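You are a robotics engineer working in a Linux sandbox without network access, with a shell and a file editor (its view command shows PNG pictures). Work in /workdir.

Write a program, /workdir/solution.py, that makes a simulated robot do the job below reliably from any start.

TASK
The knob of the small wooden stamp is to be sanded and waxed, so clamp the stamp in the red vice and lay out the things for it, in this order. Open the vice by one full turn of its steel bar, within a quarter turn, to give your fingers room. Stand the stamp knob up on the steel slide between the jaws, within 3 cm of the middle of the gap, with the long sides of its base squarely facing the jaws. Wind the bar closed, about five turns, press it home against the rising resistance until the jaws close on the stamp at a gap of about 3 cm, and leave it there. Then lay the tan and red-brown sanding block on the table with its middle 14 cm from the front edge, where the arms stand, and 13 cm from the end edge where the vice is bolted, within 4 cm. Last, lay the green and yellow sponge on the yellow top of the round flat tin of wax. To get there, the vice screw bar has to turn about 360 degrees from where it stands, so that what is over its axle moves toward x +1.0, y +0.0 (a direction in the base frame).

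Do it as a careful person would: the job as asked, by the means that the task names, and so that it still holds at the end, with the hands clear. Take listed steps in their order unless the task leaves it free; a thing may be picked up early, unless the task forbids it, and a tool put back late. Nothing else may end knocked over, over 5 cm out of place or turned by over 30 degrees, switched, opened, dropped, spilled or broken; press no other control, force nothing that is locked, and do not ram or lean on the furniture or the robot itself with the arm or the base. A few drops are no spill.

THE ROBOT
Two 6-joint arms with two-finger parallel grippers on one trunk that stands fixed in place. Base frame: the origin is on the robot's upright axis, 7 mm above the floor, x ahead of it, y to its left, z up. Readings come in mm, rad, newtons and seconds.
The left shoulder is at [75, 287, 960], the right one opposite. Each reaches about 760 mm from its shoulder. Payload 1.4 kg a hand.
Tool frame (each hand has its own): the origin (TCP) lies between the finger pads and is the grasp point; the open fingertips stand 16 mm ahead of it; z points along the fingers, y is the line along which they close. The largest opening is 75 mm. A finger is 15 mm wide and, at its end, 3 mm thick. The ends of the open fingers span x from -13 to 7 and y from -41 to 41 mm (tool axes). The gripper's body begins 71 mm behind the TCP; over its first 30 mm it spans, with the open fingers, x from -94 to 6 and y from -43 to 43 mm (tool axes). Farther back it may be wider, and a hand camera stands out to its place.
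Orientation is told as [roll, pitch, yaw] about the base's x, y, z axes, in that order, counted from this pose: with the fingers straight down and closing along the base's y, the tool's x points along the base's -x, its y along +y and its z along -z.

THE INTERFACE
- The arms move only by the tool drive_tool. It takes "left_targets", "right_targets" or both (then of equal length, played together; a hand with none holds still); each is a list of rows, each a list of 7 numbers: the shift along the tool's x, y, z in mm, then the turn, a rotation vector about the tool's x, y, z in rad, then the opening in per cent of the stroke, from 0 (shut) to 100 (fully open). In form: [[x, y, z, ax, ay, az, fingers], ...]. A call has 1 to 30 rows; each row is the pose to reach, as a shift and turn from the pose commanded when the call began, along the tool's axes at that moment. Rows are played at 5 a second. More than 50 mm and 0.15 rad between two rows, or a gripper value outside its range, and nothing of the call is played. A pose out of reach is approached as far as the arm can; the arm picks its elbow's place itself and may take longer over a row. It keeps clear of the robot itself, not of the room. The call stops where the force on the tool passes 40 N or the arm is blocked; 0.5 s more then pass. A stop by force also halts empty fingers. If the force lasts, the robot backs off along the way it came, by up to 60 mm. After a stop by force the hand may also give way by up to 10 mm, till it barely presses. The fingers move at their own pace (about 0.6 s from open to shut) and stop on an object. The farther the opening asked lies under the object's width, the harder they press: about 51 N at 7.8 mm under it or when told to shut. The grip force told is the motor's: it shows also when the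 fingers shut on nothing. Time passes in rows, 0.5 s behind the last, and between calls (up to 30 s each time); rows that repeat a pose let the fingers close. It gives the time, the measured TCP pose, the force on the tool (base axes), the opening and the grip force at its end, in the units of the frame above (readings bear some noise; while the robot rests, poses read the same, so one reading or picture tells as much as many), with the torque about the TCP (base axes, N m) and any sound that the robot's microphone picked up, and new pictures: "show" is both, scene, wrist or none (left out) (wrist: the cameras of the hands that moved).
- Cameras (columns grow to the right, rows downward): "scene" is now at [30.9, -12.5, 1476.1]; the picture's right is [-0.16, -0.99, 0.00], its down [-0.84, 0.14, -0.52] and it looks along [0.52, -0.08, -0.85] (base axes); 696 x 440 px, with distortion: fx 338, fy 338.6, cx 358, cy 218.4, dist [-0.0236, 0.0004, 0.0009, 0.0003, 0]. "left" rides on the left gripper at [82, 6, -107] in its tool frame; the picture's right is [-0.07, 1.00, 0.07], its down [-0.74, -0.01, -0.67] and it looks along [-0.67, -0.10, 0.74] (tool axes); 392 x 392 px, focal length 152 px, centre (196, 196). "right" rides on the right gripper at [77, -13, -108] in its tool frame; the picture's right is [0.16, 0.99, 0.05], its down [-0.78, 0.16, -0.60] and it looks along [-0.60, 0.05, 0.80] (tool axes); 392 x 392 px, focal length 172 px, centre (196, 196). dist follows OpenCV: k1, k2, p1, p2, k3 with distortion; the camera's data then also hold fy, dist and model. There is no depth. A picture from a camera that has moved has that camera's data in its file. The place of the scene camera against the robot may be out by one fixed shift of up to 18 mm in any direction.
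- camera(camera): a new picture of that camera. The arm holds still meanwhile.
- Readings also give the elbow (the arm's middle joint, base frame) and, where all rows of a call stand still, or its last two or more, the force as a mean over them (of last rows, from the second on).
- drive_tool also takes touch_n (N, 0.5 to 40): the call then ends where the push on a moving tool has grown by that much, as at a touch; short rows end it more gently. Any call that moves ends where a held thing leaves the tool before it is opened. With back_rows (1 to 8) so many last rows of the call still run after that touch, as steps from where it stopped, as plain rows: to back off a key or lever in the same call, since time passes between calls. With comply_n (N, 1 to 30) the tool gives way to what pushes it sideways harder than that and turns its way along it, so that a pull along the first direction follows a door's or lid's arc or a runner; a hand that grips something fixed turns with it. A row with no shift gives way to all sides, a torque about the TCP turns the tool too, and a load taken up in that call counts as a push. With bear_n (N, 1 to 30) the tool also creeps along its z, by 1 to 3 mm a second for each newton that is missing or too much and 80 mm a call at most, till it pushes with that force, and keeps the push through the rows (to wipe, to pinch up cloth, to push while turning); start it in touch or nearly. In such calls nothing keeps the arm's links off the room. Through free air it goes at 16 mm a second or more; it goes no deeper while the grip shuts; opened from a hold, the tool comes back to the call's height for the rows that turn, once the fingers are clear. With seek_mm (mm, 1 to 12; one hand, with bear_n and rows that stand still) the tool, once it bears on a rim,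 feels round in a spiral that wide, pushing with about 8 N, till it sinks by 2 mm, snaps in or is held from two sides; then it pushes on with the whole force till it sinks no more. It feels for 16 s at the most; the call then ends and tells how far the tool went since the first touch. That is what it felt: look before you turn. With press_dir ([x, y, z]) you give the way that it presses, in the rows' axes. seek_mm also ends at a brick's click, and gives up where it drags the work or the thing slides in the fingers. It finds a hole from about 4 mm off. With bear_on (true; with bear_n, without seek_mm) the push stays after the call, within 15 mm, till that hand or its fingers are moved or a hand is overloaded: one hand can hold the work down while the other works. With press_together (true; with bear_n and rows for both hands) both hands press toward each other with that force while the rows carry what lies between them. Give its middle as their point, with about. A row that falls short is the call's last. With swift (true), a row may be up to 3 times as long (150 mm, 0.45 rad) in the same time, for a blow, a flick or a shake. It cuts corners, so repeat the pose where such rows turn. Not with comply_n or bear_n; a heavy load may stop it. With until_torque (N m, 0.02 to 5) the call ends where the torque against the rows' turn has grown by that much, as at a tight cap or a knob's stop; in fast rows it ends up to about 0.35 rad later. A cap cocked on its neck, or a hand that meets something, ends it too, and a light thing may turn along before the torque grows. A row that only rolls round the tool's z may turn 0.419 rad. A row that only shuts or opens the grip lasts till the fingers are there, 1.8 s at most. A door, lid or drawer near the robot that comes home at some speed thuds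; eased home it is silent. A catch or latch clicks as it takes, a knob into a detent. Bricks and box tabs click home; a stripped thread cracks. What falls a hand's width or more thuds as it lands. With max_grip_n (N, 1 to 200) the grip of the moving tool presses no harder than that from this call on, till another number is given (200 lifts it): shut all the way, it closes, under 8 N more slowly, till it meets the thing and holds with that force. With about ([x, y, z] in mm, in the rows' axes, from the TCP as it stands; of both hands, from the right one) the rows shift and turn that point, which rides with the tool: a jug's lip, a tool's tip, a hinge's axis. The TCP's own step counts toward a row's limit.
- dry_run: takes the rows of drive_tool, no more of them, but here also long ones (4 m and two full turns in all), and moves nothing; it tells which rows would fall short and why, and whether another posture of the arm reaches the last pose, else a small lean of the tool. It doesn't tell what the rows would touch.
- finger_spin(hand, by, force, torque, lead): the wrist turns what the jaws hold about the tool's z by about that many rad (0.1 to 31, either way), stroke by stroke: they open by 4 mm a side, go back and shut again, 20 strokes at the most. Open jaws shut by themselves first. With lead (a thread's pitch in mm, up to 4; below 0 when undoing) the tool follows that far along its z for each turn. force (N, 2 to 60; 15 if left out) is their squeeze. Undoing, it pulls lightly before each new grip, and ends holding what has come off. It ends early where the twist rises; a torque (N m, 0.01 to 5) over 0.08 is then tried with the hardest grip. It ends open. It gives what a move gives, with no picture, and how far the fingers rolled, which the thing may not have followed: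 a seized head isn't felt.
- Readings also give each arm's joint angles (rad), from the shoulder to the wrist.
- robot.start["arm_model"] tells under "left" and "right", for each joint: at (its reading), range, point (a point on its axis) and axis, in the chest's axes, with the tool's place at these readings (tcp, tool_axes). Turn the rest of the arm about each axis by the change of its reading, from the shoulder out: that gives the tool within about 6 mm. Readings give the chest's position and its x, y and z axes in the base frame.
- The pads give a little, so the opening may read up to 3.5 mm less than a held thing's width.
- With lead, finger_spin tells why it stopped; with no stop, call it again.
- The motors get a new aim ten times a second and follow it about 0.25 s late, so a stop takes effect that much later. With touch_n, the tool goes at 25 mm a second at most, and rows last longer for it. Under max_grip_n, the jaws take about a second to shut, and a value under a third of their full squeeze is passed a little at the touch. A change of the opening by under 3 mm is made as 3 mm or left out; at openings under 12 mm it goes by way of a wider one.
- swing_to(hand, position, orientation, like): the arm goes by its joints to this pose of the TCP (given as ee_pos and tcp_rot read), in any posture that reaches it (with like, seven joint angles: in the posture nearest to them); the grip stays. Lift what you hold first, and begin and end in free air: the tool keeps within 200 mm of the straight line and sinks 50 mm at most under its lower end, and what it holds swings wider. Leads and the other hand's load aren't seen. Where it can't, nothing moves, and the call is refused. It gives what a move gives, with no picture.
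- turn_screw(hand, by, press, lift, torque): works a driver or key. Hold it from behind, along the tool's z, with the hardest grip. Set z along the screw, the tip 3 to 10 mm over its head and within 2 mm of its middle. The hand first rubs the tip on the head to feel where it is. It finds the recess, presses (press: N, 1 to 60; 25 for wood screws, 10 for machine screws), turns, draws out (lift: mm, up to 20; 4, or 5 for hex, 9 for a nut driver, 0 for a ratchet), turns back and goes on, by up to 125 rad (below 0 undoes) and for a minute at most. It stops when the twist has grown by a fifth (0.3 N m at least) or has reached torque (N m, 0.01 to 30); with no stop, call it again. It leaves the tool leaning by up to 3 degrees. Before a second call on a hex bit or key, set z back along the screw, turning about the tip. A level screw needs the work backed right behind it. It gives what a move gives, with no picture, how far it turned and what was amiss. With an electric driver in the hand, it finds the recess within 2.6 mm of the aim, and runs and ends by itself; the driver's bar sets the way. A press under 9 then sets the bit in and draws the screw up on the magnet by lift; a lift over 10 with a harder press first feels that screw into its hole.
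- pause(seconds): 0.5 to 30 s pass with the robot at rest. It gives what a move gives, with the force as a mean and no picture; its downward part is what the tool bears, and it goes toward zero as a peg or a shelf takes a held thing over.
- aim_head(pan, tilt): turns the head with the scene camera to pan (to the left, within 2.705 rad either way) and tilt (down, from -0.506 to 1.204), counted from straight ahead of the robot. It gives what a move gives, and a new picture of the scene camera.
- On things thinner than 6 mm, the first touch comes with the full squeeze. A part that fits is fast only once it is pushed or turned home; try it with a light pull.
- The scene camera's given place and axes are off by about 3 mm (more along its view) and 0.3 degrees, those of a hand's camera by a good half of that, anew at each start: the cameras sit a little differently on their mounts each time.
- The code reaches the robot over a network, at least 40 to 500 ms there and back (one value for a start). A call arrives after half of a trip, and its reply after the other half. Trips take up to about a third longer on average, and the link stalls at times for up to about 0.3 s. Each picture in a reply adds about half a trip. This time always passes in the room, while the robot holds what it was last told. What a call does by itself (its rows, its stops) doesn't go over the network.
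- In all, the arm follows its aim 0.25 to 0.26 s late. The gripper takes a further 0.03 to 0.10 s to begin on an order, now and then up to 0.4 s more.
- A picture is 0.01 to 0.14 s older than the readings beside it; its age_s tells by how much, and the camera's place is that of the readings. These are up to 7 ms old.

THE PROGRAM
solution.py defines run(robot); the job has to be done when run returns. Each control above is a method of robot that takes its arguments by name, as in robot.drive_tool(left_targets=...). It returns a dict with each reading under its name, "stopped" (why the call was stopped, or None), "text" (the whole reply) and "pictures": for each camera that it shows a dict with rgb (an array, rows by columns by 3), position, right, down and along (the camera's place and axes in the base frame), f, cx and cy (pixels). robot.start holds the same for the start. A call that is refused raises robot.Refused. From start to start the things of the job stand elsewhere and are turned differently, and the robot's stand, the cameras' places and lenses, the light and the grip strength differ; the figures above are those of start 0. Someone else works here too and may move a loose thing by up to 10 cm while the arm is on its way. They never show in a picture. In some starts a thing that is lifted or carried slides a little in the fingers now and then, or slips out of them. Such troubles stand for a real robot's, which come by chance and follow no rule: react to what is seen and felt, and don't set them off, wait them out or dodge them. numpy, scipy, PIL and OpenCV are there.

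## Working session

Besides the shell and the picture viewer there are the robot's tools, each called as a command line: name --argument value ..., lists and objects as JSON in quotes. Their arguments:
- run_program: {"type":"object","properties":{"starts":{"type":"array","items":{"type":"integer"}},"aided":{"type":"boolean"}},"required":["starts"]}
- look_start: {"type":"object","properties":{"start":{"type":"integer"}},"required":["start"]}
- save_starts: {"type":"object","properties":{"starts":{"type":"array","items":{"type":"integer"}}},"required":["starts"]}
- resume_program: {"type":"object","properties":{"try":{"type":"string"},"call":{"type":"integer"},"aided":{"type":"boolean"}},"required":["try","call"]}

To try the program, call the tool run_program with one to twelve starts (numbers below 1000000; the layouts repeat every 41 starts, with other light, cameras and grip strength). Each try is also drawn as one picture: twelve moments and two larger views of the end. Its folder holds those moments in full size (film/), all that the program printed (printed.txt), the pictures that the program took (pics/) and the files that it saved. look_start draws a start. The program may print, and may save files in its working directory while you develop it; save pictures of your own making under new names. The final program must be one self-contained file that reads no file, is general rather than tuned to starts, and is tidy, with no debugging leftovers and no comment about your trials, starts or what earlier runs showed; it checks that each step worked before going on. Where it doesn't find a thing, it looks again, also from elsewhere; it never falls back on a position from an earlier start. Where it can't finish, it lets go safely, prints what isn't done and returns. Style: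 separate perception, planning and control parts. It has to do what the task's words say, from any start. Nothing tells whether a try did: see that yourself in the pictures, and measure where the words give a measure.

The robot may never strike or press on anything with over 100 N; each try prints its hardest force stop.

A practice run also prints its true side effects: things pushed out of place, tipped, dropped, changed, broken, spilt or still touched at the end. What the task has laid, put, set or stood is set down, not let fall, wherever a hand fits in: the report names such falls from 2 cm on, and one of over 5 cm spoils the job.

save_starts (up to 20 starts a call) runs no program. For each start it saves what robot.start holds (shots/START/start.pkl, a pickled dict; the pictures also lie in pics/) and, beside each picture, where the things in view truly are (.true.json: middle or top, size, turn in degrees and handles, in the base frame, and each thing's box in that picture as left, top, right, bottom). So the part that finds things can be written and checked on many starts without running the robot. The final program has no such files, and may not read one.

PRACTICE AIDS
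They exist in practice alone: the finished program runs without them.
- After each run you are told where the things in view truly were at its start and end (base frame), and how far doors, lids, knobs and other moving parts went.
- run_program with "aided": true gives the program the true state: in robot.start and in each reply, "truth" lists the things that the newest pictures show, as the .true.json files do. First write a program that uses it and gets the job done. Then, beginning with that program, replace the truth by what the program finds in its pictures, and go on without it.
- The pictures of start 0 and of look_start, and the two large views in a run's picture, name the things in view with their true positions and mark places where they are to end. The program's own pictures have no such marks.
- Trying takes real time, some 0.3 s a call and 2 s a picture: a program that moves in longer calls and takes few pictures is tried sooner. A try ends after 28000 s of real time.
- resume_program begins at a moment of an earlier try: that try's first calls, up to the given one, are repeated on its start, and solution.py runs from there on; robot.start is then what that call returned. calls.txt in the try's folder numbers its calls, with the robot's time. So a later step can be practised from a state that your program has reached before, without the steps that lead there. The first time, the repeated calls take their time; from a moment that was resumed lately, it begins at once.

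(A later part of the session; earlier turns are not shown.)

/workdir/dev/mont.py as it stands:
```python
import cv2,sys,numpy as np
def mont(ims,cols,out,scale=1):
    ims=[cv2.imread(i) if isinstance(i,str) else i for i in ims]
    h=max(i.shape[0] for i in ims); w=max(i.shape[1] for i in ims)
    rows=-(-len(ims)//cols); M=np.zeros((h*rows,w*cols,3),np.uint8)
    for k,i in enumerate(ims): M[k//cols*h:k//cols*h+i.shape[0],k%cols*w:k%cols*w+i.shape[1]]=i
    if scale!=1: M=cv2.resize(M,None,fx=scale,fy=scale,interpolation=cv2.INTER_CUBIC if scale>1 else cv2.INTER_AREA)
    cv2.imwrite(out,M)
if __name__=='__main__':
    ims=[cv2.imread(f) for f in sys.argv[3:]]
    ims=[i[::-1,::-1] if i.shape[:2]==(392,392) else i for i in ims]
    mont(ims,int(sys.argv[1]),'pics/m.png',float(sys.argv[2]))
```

View /workdir/pics/m.png

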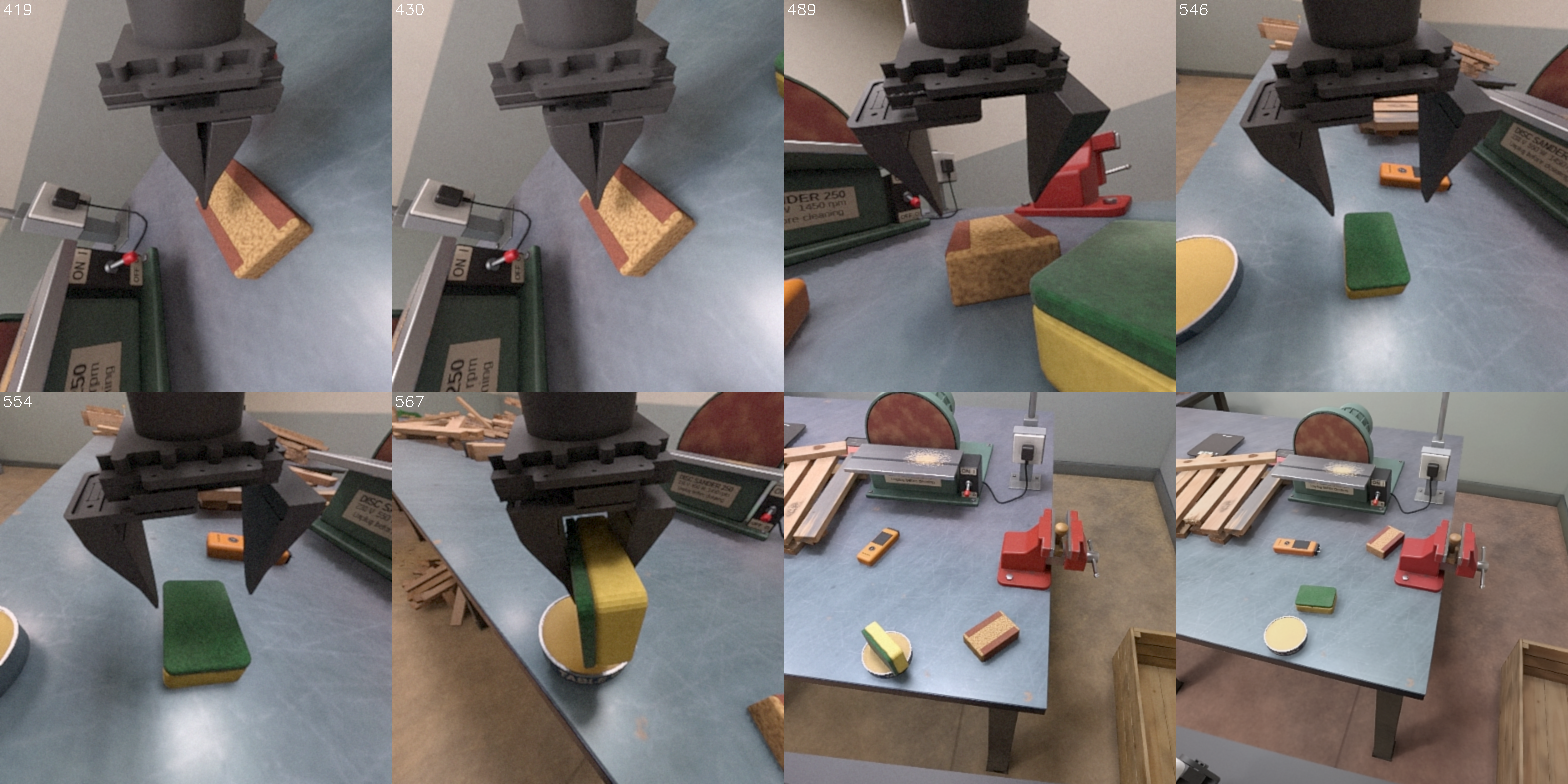

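View /workdir/runs/016_start4/film.png

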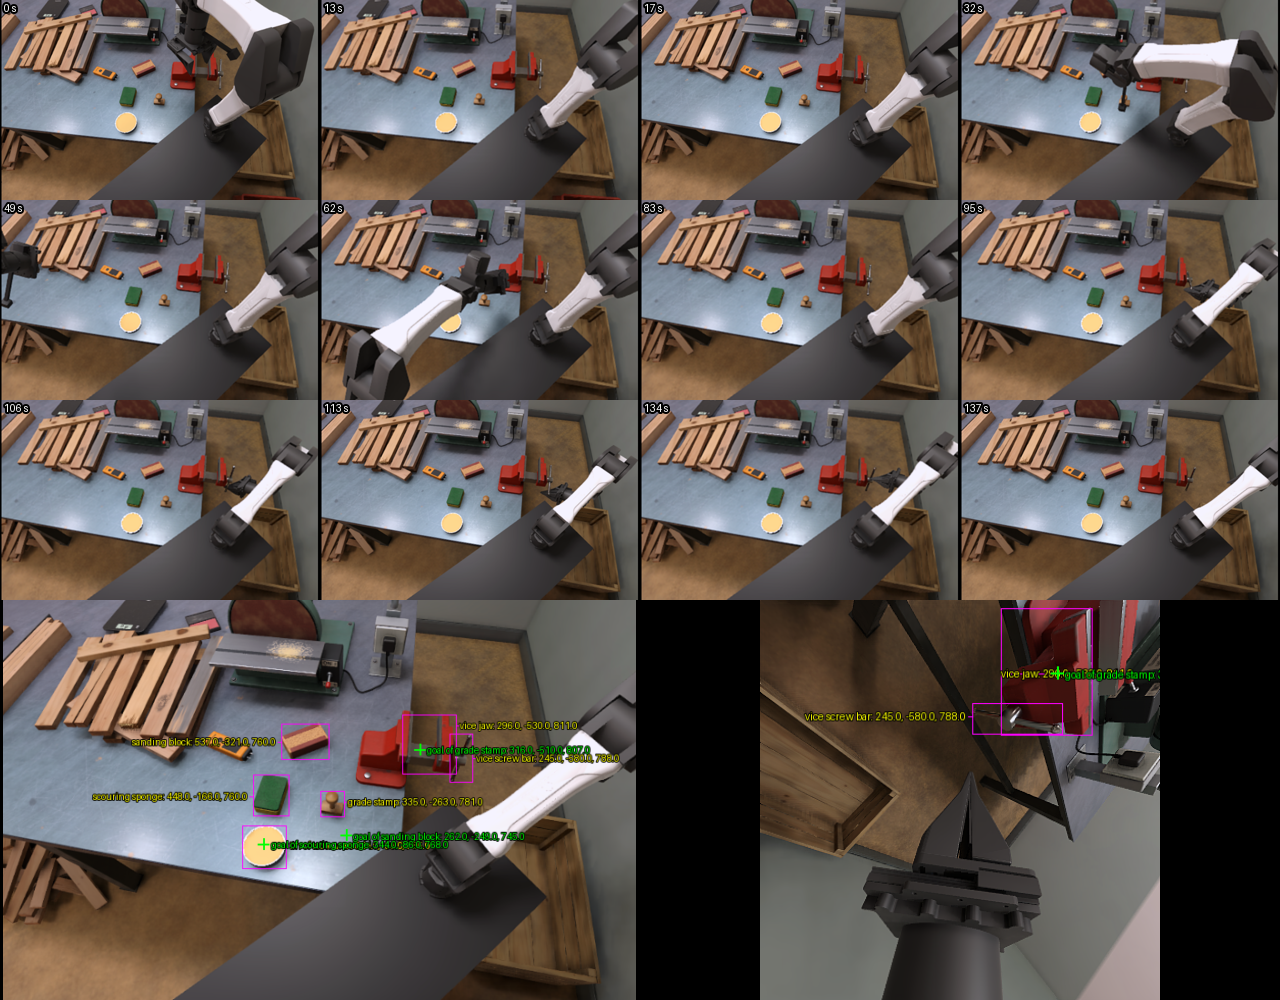

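```bash
cd /workdir && f() { awk -v a=$2 -v b=$3 '{n=substr($1,2)+0; if(n>=a&&n<=b)print}' runs/$1/trace.txt | sed -E 's/<[a-z_<]*//; s/ +/ /g; s/\[ /[/g' | cut -c1-150; }; f 016_start19 415 420; f 016_start19 431 438; echo; f 016_start19 490 500; echo; f 016_start19 547 565; echo; f 016_start36 499 504; echo; f 016_start36 455 462; f 016_start28 484 490; f 016_start11 368 372; python3 dev/lg.py 1 016_start4 53 85 016_start39 208 228 250 270
```

```text
#415 l bear [27.3 294.1 46.4] aim [-12.9 0.7 -34.3] dq [0 35 9 42 -9 -6] w 0.0 F [1.8 0.2 -3.9] sp 19
#416 l bear [-60. 296.8 25.6] aim [-2.2 0.2 -6.8] dq [-2 17 -9 10 8 -9] w 0.0 F [-0.2 0.6 -0.5] sp 19
#417 l drag [-59.8 296.6 24.7] aim [-0.1 0.3 0.9] dq [0 0 -3 4 2 -1] w 0.0 F [-0.3 -0. 0.2] sp 20
#418 l nudge [-60.9 297.2 35.6] aim [1.7 -0.6 6.6] dq [0 -5 -13 7 0 -1] w 0.0 F [-0.8 -0.6 0.8] sp 17
#419 l nudge [-59.6 296.7 56.1] aim [2. -0.9 8.6] dq [0 -16 3 -7 -2 0] w 0.0 F [-0.3 -0.7 1. ] sp 12
#420 l nudge [-59.6 296.5 74.7] aim [1.5 -0.8 8.7] dq [0 -6 -19 11 -2 0] w 0.0 F [-1.2 -0.8 1. ] sp 11
#431 l nudge [24.8 298. 60.8] aim [1.1 -2. 5.8] dq [-3 -13 13 -15 3 4] w 0.0 F [-0.1 -0.1 0.8] sp 11
#432 l nudge [23.1 297.7 50.6] aim [1.1 -2.1 12.7] dq [-3 -27 19 -18 2 1] w 0.0 F [-1.3 -0.3 2.1] sp 18
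#433 l nudge [23.8 297.5 59.7] aim [0.5 -2.2 10.6] dq [-3 -20 9 -7 1 -2] w 0.0 F [-1.8 -0.3 1.9] sp 19
#434 l bear [19.7 298.6 45.4] aim [-12. -0.2 -32.1] dq [-1 36 3 41 -10 -10] w 0.0 F [1.5 0.2 -3.8] sp 21
#435 l bear [-13.3 313. 44.3] aim [-11.6 0.4 -30.2] dq [-4 33 16 37 -2 -17] w 0.0 F [-1.1 0.5 -2.3] sp 17
#436 l drag [-13.7 313.6 45.8] aim [0.4 -0.6 -1.5] dq [0 0 5 -7 -5 0] w 0.0 F [0.6 0. -0.2] sp 17
#437 l nudge [-14.2 313.7 53.4] aim [1.7 -1. 7.6] dq [0 -13 2 -5 -4 -1] w 0.0 F [-0.1 -0.5 0.5] sp 15
#438 l nudge [-13.2 313.4 73.9] aim [1.6 -0.9 12.8] dq [0 -24 7 -7 -4 1] w 0.0 F [-0.4 -0.8 0.9] sp 12

#490 l nudge [-32.5 316.6 54.8] aim [-1.4 -1.4 -3.9] dq [-4 -5 23 -16 7 -4] w 74.9 F [1.2 -0.3 -0.9] sp 21
#491 l nudge [-35.6 316.5 45.2] aim [-0.1 -0.6 7.5] dq [-2 -22 18 -9 5 -1] w 74.9 F [-0.4 0.6 1.2] sp 24
#492 l nudge [-35.6 317.7 52.6] aim [1. -1. 11.4] dq [-2 -24 9 -5 3 2] w 74.9 F [-0.9 0.8 1.8] sp 25
#493 l nudge [-35.3 317.8 54.4] aim [2. -1.5 13.6] dq [-3 -22 -1 -1 1 2] w 74.9 F [-1.3 0.9 2.1] sp 25
#494 l nudge [-35. 316.5 55.9] aim [2.6 -0.8 14.3] dq [-1 -20 -6 0 -1 5] w 74.9 F [-1.4 0.9 2.3] sp 24
#495 l nudge [-30.3 316.8 56.5] aim [-1. -0.7 -2.1] dq [0 -7 23 -19 -2 0] w 74.9 F [1. -0.5 -0.4] sp 25
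#496 l nudge [-34.1 317.9 31.4] aim [-1.6 -1.3 -8.8] dq [-1 16 -2 -1 -4 -3] w 74.9 F [1.1 -1. -1.6] sp 33
#497 l nudge [-36.3 316. 20.4] aim [0.3 -0.1 -4.7] dq [1 17 -16 8 -3 -3] w 74.9 F [0.2 -0.5 -0.8] sp 32
#498 l nudge [-33.5 317.4 25.4] aim [-0.6 -0.3 -5.6] dq [0 13 -6 2 -2 -4] w 74.9 F [0.5 -0.5 -1. ] sp 30
#499 l grip [-33.8 317.4 24.8] aim [-0.3 -0.3 -5. ] dq [0 13 -8 3 -2 -4] w 69.4 F [0.4 -0.5 -0.9] sp 30
#500 l take [-36.2 317.4 56.2] aim [0. 0. 0.] dq [0 0 0 0 0 0] w 30.7 F [0. 0. 0.] sp 20

#547 l nudge [-137.7 318.3 115.4] aim [-0.5 2.2 -5.7] dq [2 10 2 1 5 -1] w 74.9 F [0.3 0.2 -1.4] sp 13
#548 l nudge [-136.1 322.9 96.6] aim [-0.3 2.8 -3.3] dq [4 9 -5 3 5 9] w 74.9 F [-0. 0.3 -0.7] sp 17
#549 l nudge [-131.6 327.4 91. ] aim [-2. 2.1 -9.7] dq [2 6 24 -14 5 5] w 74.9 F [0.9 0.1 -2.5] sp 18
#550 l nudge [-134. 329.1 60.5] aim [-0.2 3.2 -0.3] dq [4 6 -10 10 5 1] w 74.9 F [-0.3 0.3 0.1] sp 26
#551 l nudge [-133.8 330.5 67.6] aim [1.9 2.9 2. ] dq [5 5 -17 7 3 0] w 74.9 F [-0.3 0.3 0.6] sp 24
#552 l nudge [-130.2 330.5 74.8] aim [0.5 2.5 -2.8] dq [5 4 3 -6 0 1] w 74.9 F [0.3 0. -0.8] sp 22
#553 l nudge [-130.4 330.4 70. ] aim [-0.7 2.3 -2.8] dq [5 2 6 -2 -2 -1] w 74.9 F [0.2 -0. -0.7] sp 23
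#555 l nudge [-128. 329.4 67.4] aim [-0.4 2.3 -8. ] dq [6 21 -9 5 -5 1] w 74.9 F [0.2 -0.3 -2. ] sp 24
#556 l nudge [-129.1 330.3 58.3] aim [1. 1.2 -4.2] dq [3 16 -14 4 -2 3] w 74.9 F [0.1 -0.1 -1.1] sp 23
#557 l nudge [-126.5 330.6 62.6] aim [-0.1 -0. -4.5] dq [0 9 1 -4 -1 5] w 74.9 F [0.3 -0.1 -1.2] sp 22
#558 l nudge [-126.9 329.6 62. ] aim [-0.8 -0.3 -4.3] dq [-1 1 14 -11 1 4] w 74.9 F [0.6 -0.1 -1.2] sp 22
#559 l nudge [-128.9 329.6 45.7] aim [1.1 -0.5 -3.9] dq [-1 -1 17 -22 1 1] w 74.9 F [1. -0.1 -1.4] sp 27
#560 l nudge [-128.6 328.6 26.3] aim [1.9 0.2 0. ] dq [0 -4 9 -15 3 -3] w 74.9 F [0.6 0.1 -0.3] sp 33
#561 l nudge [-126.9 328.5 25.6] aim [1.1 1. 4.6] dq [1 -7 -4 3 4 -3] w 74.9 F [-0.3 0.3 1.2] sp 34
#562 l nudge [-127.3 329.6 26.3] aim [0.8 0.7 8.6] dq [0 -9 -17 20 5 -2] w 74.9 F [-1.1 0.5 2.5] sp 34
#563 l nudge [-129.4 329.6 30.6] aim [2.5 0.4 8.2] dq [-1 -8 -15 10 6 -2] w 74.9 F [-0.7 0.5 2.2] sp 32
#564 l grip [-129.4 328.6 30.6] aim [2.5 1.5 8.2] dq [1 -8 -15 10 6 0] w 30.9 F [-0.7 0.5 2.2] sp 32
#565 l take [-131.5 328.7 72.3] aim [2. -0.1 3.3] dq [0 6 -24 12 0 0] w 30.9 F [-0.5 0.1 0.9] sp 20

#499 l nudge [-34.1 288.9 60.2] aim [-0. 2.6 -6.5] dq [5 30 -38 23 -2 0] w 75.1 F [-0.3 0.6 -1.2] sp 7
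#500 l nudge [-34.9 291.4 50.6] aim [-0.3 1.7 -5. ] dq [2 27 -37 22 1 2] w 75.1 F [-0.5 0.5 -0.8] sp 6
#501 l nudge [-35.9 290.5 50.8] aim [0.7 1.7 -3.7] dq [2 24 -34 16 4 3] w 75.1 F [-0.2 0.6 -0.6] sp 6
#502 l nudge [-32.9 289.7 54.6] aim [-1.3 2.5 -6.3] dq [2 8 9 -6 7 3] w 75.1 F [0.8 0.9 -1. ] sp 5
#503 l nudge [-33.9 291.6 46.3] aim [-2.4 1.4 -0.4] dq [1 6 -14 22 -1 5] w 75.1 F [-1. -0.1 0.2] sp 7
#504 l nudge [-30.8 289.5 38.3] aim [-2. 1.8 -5.5] dq [3 2 13 -4 -5 6] w 75.1 F [0.5 0.4 -1. ] sp 4

#455 r push_round [-64.8 -98.9 66.7] aim [-34.6 18.6 -37.7] dq [19 40 22 94 124 -22] w 0.0 F [-8. 0.4 -4.2] sp 32
#456 r push_round [-66. -98.7 63.5] aim [-37.1 19.8 -42. ] dq [20 51 20 85 132 -22] w 0.0 F [-8.3 0.6 -3.9] sp 32
#457 r push_round [-67.3 -98.7 59.5] aim [-38.8 21.1 -46.2] dq [23 59 26 69 129 -17] w 0.0 F [-7.9 1.1 -3.5] sp 32
#458 r push_round [-68.6 -97.8 53.6] aim [-39.7 21.6 -58. ] dq [26 76 23 86 112 -19] w 0.0 F [-6.8 1.7 -5.2] sp 30
#459 r push_round [-68.8 -97.9 51.2] aim [-40.4 22.5 -63.8] dq [28 77 29 105 97 -23] w 0.0 F [-5.9 2.2 -6.5] sp 30
#460 r push_round [-69.1 -97.7 49.1] aim [-40.8 23.2 -70.1] dq [31 80 36 115 78 -31] w 0.0 F [-4.9 2.7 -7.6] sp 30
#461 r push_round [-68.8 -97.6 48.3] aim [-41.3 23.7 -78. ] dq [33 84 44 125 57 -45] w 0.0 F [-3.6 3.3 -8.8] sp 29
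#462 r push_round [-68.6 -96.9 49. ] aim [-42.2 23.5 -87.5] dq [35 90 51 141 37 -59] w 0.0 F [-2.5 3.8 -10.3] sp 29
#484 r push_round [-64.4 -102.1 74.5] aim [-23.3 10.1 -26.2] dq [10 34 13 38 92 -4] w 0.0 F [-5.7 -0.4 -1.7] sp 51
#485 r push_round [-66.2 -102.2 67.8] aim [-26.9 10.9 -36.1] dq [12 44 21 51 91 -17] w 0.0 F [-5.7 -0.2 -3. ] sp 49
#486 r push_round [-67.6 -102.1 61.6] aim [-30. 11.7 -46.7] dq [14 56 23 71 86 -19] w 0.0 F [-5.5 0.2 -4.4] sp 49
#487 r push_round [-68. -102.2 59. ] aim [-32.2 12.7 -52. ] dq [16 59 26 95 84 -27] w 0.0 F [-5.4 0.5 -5.8] sp 50
#488 r push_round [-68.3 -102. 57.5] aim [-34.4 13.4 -58.5] dq [19 66 34 93 76 -27] w 0.0 F [-5. 0.9 -6.1] sp 49
#489 r push_round [-68.3 -102.1 57.2] aim [-36.5 14.3 -67. ] dq [21 74 34 120 71 -38] w 0.0 F [-4.7 1.3 -7.8] sp 49
#490 r push_round [-68.3 -102. 55.3] aim [-39. 15. -73.1] dq [23 80 41 125 64 -40] w 0.0 F [-4.4 1.6 -8.4] sp 49
#368 r push_round [-62. -101.6 85.6] aim [-27.8 15.4 -20.2] dq [33 16 25 18 60 -1] w 0.0 F [-2.7 2.5 -1.1] sp 137
#369 r push_round [-64.6 -101.2 82.1] aim [-31.4 14.4 -33.8] dq [32 31 25 50 72 -8] w 0.0 F [-3.5 2.2 -2.5] sp 140
#370 r push_round [-65.7 -101.1 78.2] aim [-35.5 13. -47. ] dq [32 42 27 85 79 -16] w 0.0 F [-4. 2.1 -4.2] sp 140
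#371 r push_round [-66.1 -100.9 77.5] aim [-37.7 11.5 -54.2] dq [30 44 27 125 83 -23] w 0.0 F [-4.3 2.2 -5.8] sp 140
#372 r push_round [-66.8 -101.1 74.8] aim [-39.6 10.2 -59.7] dq [31 45 31 144 77 -33] w 0.0 F [-4. 2.4 -6.8] sp 139
```

View /workdir/pics/m.png

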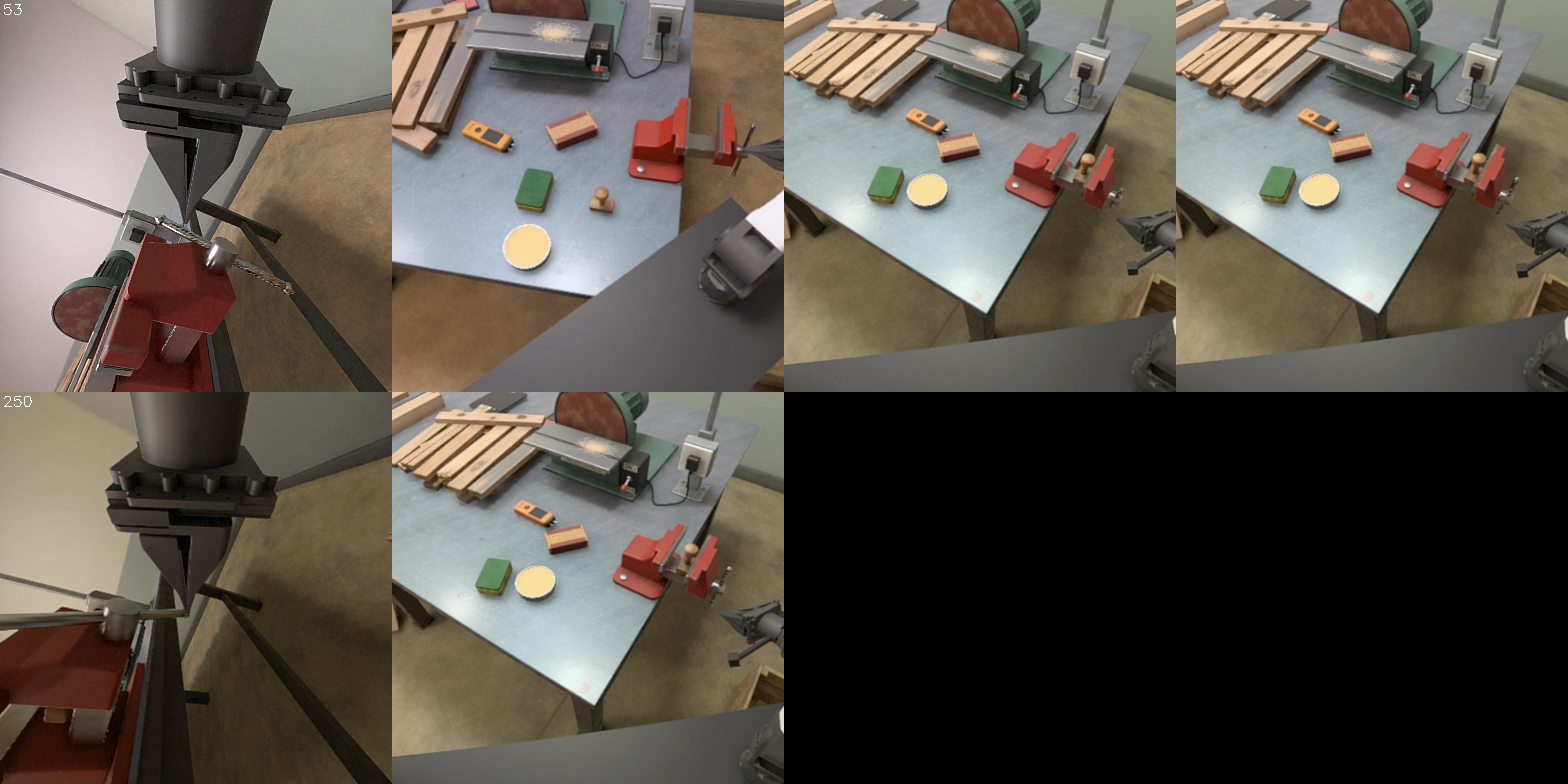

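```bash
cd /workdir && wc -l dev/src/*.py && cat dev/build.sh && cat dev/ed.py
```

```text
  124 dev/src/10_geometry.py
  105 dev/src/20_shapes.py
   98 dev/src/22_things.py
  204 dev/src/30_vision.py
  196 dev/src/32_vice.py
  175 dev/src/34_find.py
   75 dev/src/36_senses.py
  165 dev/src/50_space.py
   65 dev/src/52_crank.py
  211 dev/src/54_grasps.py
  113 dev/src/70_arm.py
   79 dev/src/72_winder.py
  126 dev/src/74_mover.py
  218 dev/src/80_job.py
 1954 total
#!/bin/bash
cd /workdir
python3 - "$@" <<'P'
import glob,sys
src='\n\n\n'.join(open(f).read().strip('\n') for f in sorted(glob.glob('dev/src/*.py')))+'\n'
open('dev/sol.py','w').write(src)
open('solution.py','w').write(src+''.join('\n\n'+open(f).read() for f in sys.argv[1:]))
compile(open('solution.py').read(),'solution.py','exec')
P
def edit(f,*pairs):
    f='/workdir/dev/src/'+f; s=open(f).read()
    for a,b in pairs:
        if isinstance(a,tuple): i=s.index(a[0]); a=s[i:s.index(a[1],i) if a[1] else None]
        assert s.count(a)==1,(f,a,s.count(a)); s=s.replace(a,b)
    open(f,'w').write(s)
```

```bash
cd /workdir && cat dev/src/00* dev/src/10_geometry.py dev/src/20_shapes.py dev/src/22_things.py
```

```text
"""Clamp the stamp in the vice, then lay out the sanding block and the sponge.

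Parts: geometry, shapes, perception, planning, control, and the job itself.
Lengths are in mm and angles in rad, in the base frame unless said otherwise.
"""
import copy
import itertools
import math
from dataclasses import dataclass, field, replace

import cv2
import numpy as np
from scipy.optimize import least_squares
from scipy.spatial import ConvexHull
from scipy.spatial.transform import Rotation


class Failure(Exception):
    """A step of the job can't be done."""


# ======================================================================================
# Geometry
# ======================================================================================

DEG = math.pi / 180
UP = np.array([0.0, 0.0, 1.0])
FINGERS_DOWN = np.diag([-1.0, 1.0, -1.0])
norm = np.linalg.norm


def unit(v):
    return np.asarray(v, float) / norm(v)


def rot(vector):
    return cv2.Rodrigues(np.asarray(vector, float))[0]


def rotvec(R):
    return Rotation.from_matrix(R).as_rotvec()


def level(heading):
    """The horizontal unit vector with this heading."""
    return np.array([math.cos(heading), math.sin(heading), 0.0])


def heading_of(v):
    return math.atan2(v[1], v[0])


def wrap(angle, period=2 * math.pi):
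    return (angle + period / 2) % period - period / 2


def tool_axes(heading, lean, roll=0.0):
    """Axes of a tool that leans from straight down toward a heading, rolled about itself."""
    return rot(UP * heading) @ rot([0, -lean, 0]) @ FINGERS_DOWN @ rot(UP * roll)


class Kinematics:
    """One arm. Joints: heading, shoulder, elbow, wrist pitch, wrist yaw, roll.

    Joint angles are always the motors' readings. `offset` and `shift`, found by
    calibration, lead from them to where the arm truly is.
    """

    STUB, UPPER, FORE, BEND, WRIST, HAND, CRANK = 20.0, 264.0, 252.2, 0.2402, 74.0, 166.4, 44.0
    LOW = np.array([-2.58, -1.535, 0.3, -1.535, -1.535, -2.059])
    HIGH = np.array([2.58, 2.059, 3.054, 1.535, 1.535, 2.059])

    def __init__(self, side):
        self.side = side
        self.sign = 1.0 if side == "left" else -1.0
        self.mount = np.array([60.0, 300.0 * self.sign, 960.0])
        self.offset = np.zeros(6)
        self.shift = np.zeros(3)

    def angles(self, reply):
        a, s = reply[self.side + "_joint angles"], self.sign
        return np.array([-s * a[0], a[1], a[3], a[4], s * (a[5] - math.pi / 2), -s * a[6]])

    def links(self, q):
        """Places of shoulder, elbow, both wrist joints and the TCP, and the tool's axes."""
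        q = q + self.offset
        out = level(q[0])
        pitch = q[1] + q[2] + q[3]
        points = [self.mount + self.shift + self.STUB * out]
        for length, a in ((self.UPPER, q[1]), (self.FORE, q[1] + q[2] - self.BEND),
                          (self.WRIST, pitch)):
            points.append(points[-1] + length * (math.sin(a) * out + math.cos(a) * UP))
        R = rot(UP * q[0]) @ rot([0, pitch, 0]) @ rot([-q[4], 0, 0]) @ rot(UP * q[5])
        points.append(points[-1] + R @ [self.CRANK, 0, self.HAND])
        return np.array(points), R

    def pose(self, q):
        points, R = self.links(q)
        return points[-1], R

    def solve(self, p, R):
        """Joint angles for a tool pose, and the reach that is left over (mm)."""
        z = R[:, 2]
        wrist = p - self.HAND * z - self.CRANK * R[:, 0] - self.mount - self.shift
        heading = heading_of(wrist)
        out = level(heading)
        yaw = math.asin(max(-1.0, min(1.0, z[1] * out[0] - z[0] * out[1])))
        pitch = math.atan2(z @ out, z[2]) % (2 * math.pi)
        r = wrist @ out - self.STUB - self.WRIST * math.sin(pitch)
        h = wrist[2] - self.WRIST * math.cos(pitch)
        a, b, span = self.UPPER, self.FORE, math.hypot(r, h)
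        bend = math.acos(max(-1.0, min(0.99, (span ** 2 - a * a - b * b) / (2 * a * b))))
        shoulder = math.atan2(r, h) - math.atan2(b * math.sin(bend), a + b * math.cos(bend))
        elbow = bend + self.BEND
        unrolled = out * math.cos(pitch) - UP * math.sin(pitch)
        roll = math.atan2(-unrolled @ R[:, 1], unrolled @ R[:, 0])
        q = np.array([heading, shoulder, elbow, pitch - shoulder - elbow, yaw, roll])
        return q - self.offset, a + b - span

    def reach(self, p, R, spare=10.0, margin=0.1):
        """Joint angles for a tool pose, or None if it isn't comfortably in range."""
        q, left = self.solve(p, R)
        inside = (q > self.LOW + margin).all() and (q < self.HIGH - margin).all()
        return q if inside and left >= spare else None
# ======================================================================================
# Shapes: every thing is a list of convex parts, each given by its corners
# ======================================================================================

STROKE = 75.0                              # widest opening of the fingers
FINGERTIP = np.array([0.0, 0.0, 16.0])     # tool frame
HAND_CAMERA = np.array([83.0, 0.0, -110.0])


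def box(xs, ys, zs):
    return np.array(list(itertools.product(xs, ys, zs)), float)


def prism(half_width, profile):
    return np.array([[x, y, z] for x in (-half_width, half_width) for y, z in profile], float)


def ring(radius, n):
    a = np.arange(n) * 2 * math.pi / n
    return radius * np.stack([np.cos(a), np.sin(a)], 1)


def lathe(profile, n=16):
    return np.array([[x, y, z] for radius, z in profile for x, y in ring(radius, n)])


def rod(a, b, radius, n=10):
    a, b = np.asarray(a, float), np.asarray(b, float)
    rim = ring(radius, n) @ np.linalg.svd((b - a)[None])[2][1:]
    return np.vstack([a + rim, b + rim])


DECK = box((-90, 166), (-425, 425), (824, 896))     # the plate that the arms stand on


def hand_parts(p, R, opening):
    """The two fingers and the gripper's body, a little oversize."""
    finger = np.vstack([box((-14, 8), (-2, 4), (18,)), box((-84, 9), (-2, 31), (-50, -71))])
    finger[:, 1] += opening / 2
    parts = finger, finger * [1, -1, 1], box((-94, 9), (-52, 52), (-190, -66))
    return [p + part @ R.T for part in parts]


@dataclass
class Vice:
    """The vice, whose frame also serves the table it is bolted to.

    Its axes: u along the jaws, away from the table's front edge; v along the screw,
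    from the bar toward the table; w up. The origin lies at table height under the
    fixed jaw's face. Local lengths are nominal; `scale` makes them true.
    """

    origin: np.ndarray
    yaw: float
    scale: float
    gap: float = 57.0       # between the jaws, nominal
    bar: float = 0.0        # how far the bar's front end is raised; raising it opens

    PITCH, AXLE, BAR_OUT, BAR_HALF = 6.0, 46.5, 72.3, 85.0
    SLIDE_TOP, JAW_TOP = 62.0, 124.0
    RED_PARTS = 6

    @property
    def axes(self):
        return rot(UP * self.yaw)

    @property
    def table_z(self):
        return self.origin[2]

    @property
    def hub(self):
        return self.world([0, -self.gap - self.BAR_OUT, self.AXLE])

    def world(self, local):
        return self.origin + self.scale * np.asarray(local, float) @ self.axes.T

    def local(self, points):
        return (points - self.origin) @ self.axes / self.scale

    def spoke(self, angle):
        """The direction from the hub to a point raised by this angle from the front."""
        return self.axes @ [-math.cos(angle), 0, math.sin(angle)]

    def parts(self):
        """The red castings, then the steel: two jaw plates, slide, hub and bar."""
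        g = -self.gap
        foot = [[su * (66 + x), middle + sv * y, w] for su in (-1, 1)
                for sv, middle in ((-1, 11.3), (1, 103.2))
                for x, y in ring(18.4, 12)[:4] for w in (0, 12.2)]
        local = [
            foot,
            prism(37.8, [(11, 12.2), (116.8, 12.2), (115.6, 66.4), (52.3, 76.4), (11, 76.4)]),
            prism(37.8, [(11, 76.4), (52.3, 76.4), (36.2, 124.6), (11, 124.6)]),
            box((-70.5, 70.5), (8.6, 25.6), (97.3, 123.6)),
            box((-70.5, 70.5), (g - 8.6, g - 25.6), (97.3, 123.6)),
            prism(35.4, [(g - 8.1, 29.8), (g - 55.5, 29.8), (g - 55.8, 65.4),
                         (g - 32.8, 124.3), (g - 8.1, 124.3)]),
            box((-70.5, 70.5), (0, 8.6), (101.3, 123.3)),
            box((-70.5, 70.5), (g, g - 8.6), (101.3, 123.3)),
            box((-21.5, 21.5), (11, g - 8.1), (27.8, 59.2)),
            lathe([(14.2, g - 55.5), (14.2, g - 86)], 12)[:, [0, 2, 1]] + [0, 0, self.AXLE],
        ]
        arm = self.spoke(self.bar) * self.BAR_HALF * self.scale
        return [self.world(part) for part in local] + [rod(self.hub - arm, self.hub + arm, 4.5)]
def slab(length, width, zs, corner):
    """A box with rounded upright edges."""
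    return np.array([[sx * (length / 2 - corner + x), sy * (width / 2 - corner + y), z]
                     for sx in (-1, 1) for sy in (-1, 1) for x, y in ring(corner, 8)[:3]
                     for z in zs])


@dataclass(eq=False)
class Thing:
    """A loose thing: the middle of its foot, its axes (x along its length) and its size."""

    p: np.ndarray
    R: np.ndarray
    size: np.ndarray

    NAME, NOMINAL, SHAPE = "", (1, 1, 1), ()
    TOPPLED = ()            # turns from upright in which it can also rest
    SIZE_SPREAD = 0.002     # how far its size may be from that which the vice's scale gives

    @property
    def yaw(self):
        return heading_of(self.R[:, 0 if abs(self.R[2, 0]) < 0.7 else 2])

    @property
    def tilt(self):
        return math.acos(min(1.0, self.R[2, 2]))

    @property
    def middle(self):
        return self.p + self.R[:, 2] * self.size[2] / 2

    def world(self, nominal):
        return self.p + np.asarray(nominal) * self.size / self.NOMINAL @ self.R.T

    def parts(self):
        return [self.world(part) for part in self.SHAPE]

    def resting(self, spot, R):
        """The same thing turned so, with its middle over a spot on which it rests."""
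        moved = replace(self, p=np.zeros(3), R=R)
        moved.p = spot - [*moved.middle[:2], np.vstack(moved.parts())[:, 2].min()]
        return moved

    def bounds(self, corners=None):
        """An upright box round it, or round some of it: middle, half sizes and yaw."""
        axes = rot(UP * self.yaw)
        local = (np.vstack(self.parts()) if corners is None else corners) @ axes
        return np.r_[axes @ (local.max(0) + local.min(0)) / 2, np.ptp(local, axis=0) / 2, self.yaw]


class Stamp(Thing):
    NAME, NOMINAL = "stamp", (52, 30, 76)
    SHAPE = (slab(52, 30, (3, 20), 2), lathe([(7, 20), (7, 48)], 10),
             lathe([(8, 44), (12, 52), (14.5, 60), (15, 65), (13, 71), (8, 75), (3, 76)], 14),
             slab(48, 26, (0, 3), 2))
    TOPPLED = (rot([math.pi / 2, 0, 0]), rot([0, 103 * DEG, 0]))
    KNOB = (0, 0, 63.5)


class Block(Thing):
    NAME, NOMINAL = "sanding block", (110, 62, 30)
    SHAPE = (slab(110, 62, (0, 30), 4),)
    TOPPLED = (rot([math.pi, 0, 0]), rot([math.pi / 2, 0, 0]))
    SIZE_SPREAD = 0.03


class Sponge(Thing):
    NAME, NOMINAL = "sponge", (95, 65, 32)
    SHAPE = (slab(95, 65, (0, 32), 9),)
    TOPPLED = Block.TOPPLED


class Scourer(Sponge):
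    """The sponge, with its green layer as a part of its own."""

    SHAPE = (slab(95, 65, (24, 32), 9), slab(95, 65, (0, 24), 9))


class Tin(Thing):
    NAME, NOMINAL = "tin", (102, 102, 24)
    SHAPE = (lathe([(47.5, 23.5), (47.5, 24)], 32), lathe([(51, 0), (51, 23)], 24))


@dataclass
class Workplace:
    """All that is known of the vice, the table and what lies on it."""

    vice: Vice = None
    corner: np.ndarray = None                       # the table's, in the vice's frame
    things: dict = field(default_factory=dict)      # by their kinds
    clutter: list = field(default_factory=list)     # boxes, as spans in the vice's frame

    def spot(self, from_front, from_end):
        """The point of the table's top at these distances from its edges."""
        return self.vice.world([*self.corner, 0]) + self.vice.axes @ [from_front, from_end, 0]

    def edge_distance(self, point):
        return (self.vice.local(point)[:2] - self.corner).min()cat: 'dev/src/00*': No such file or directory
```

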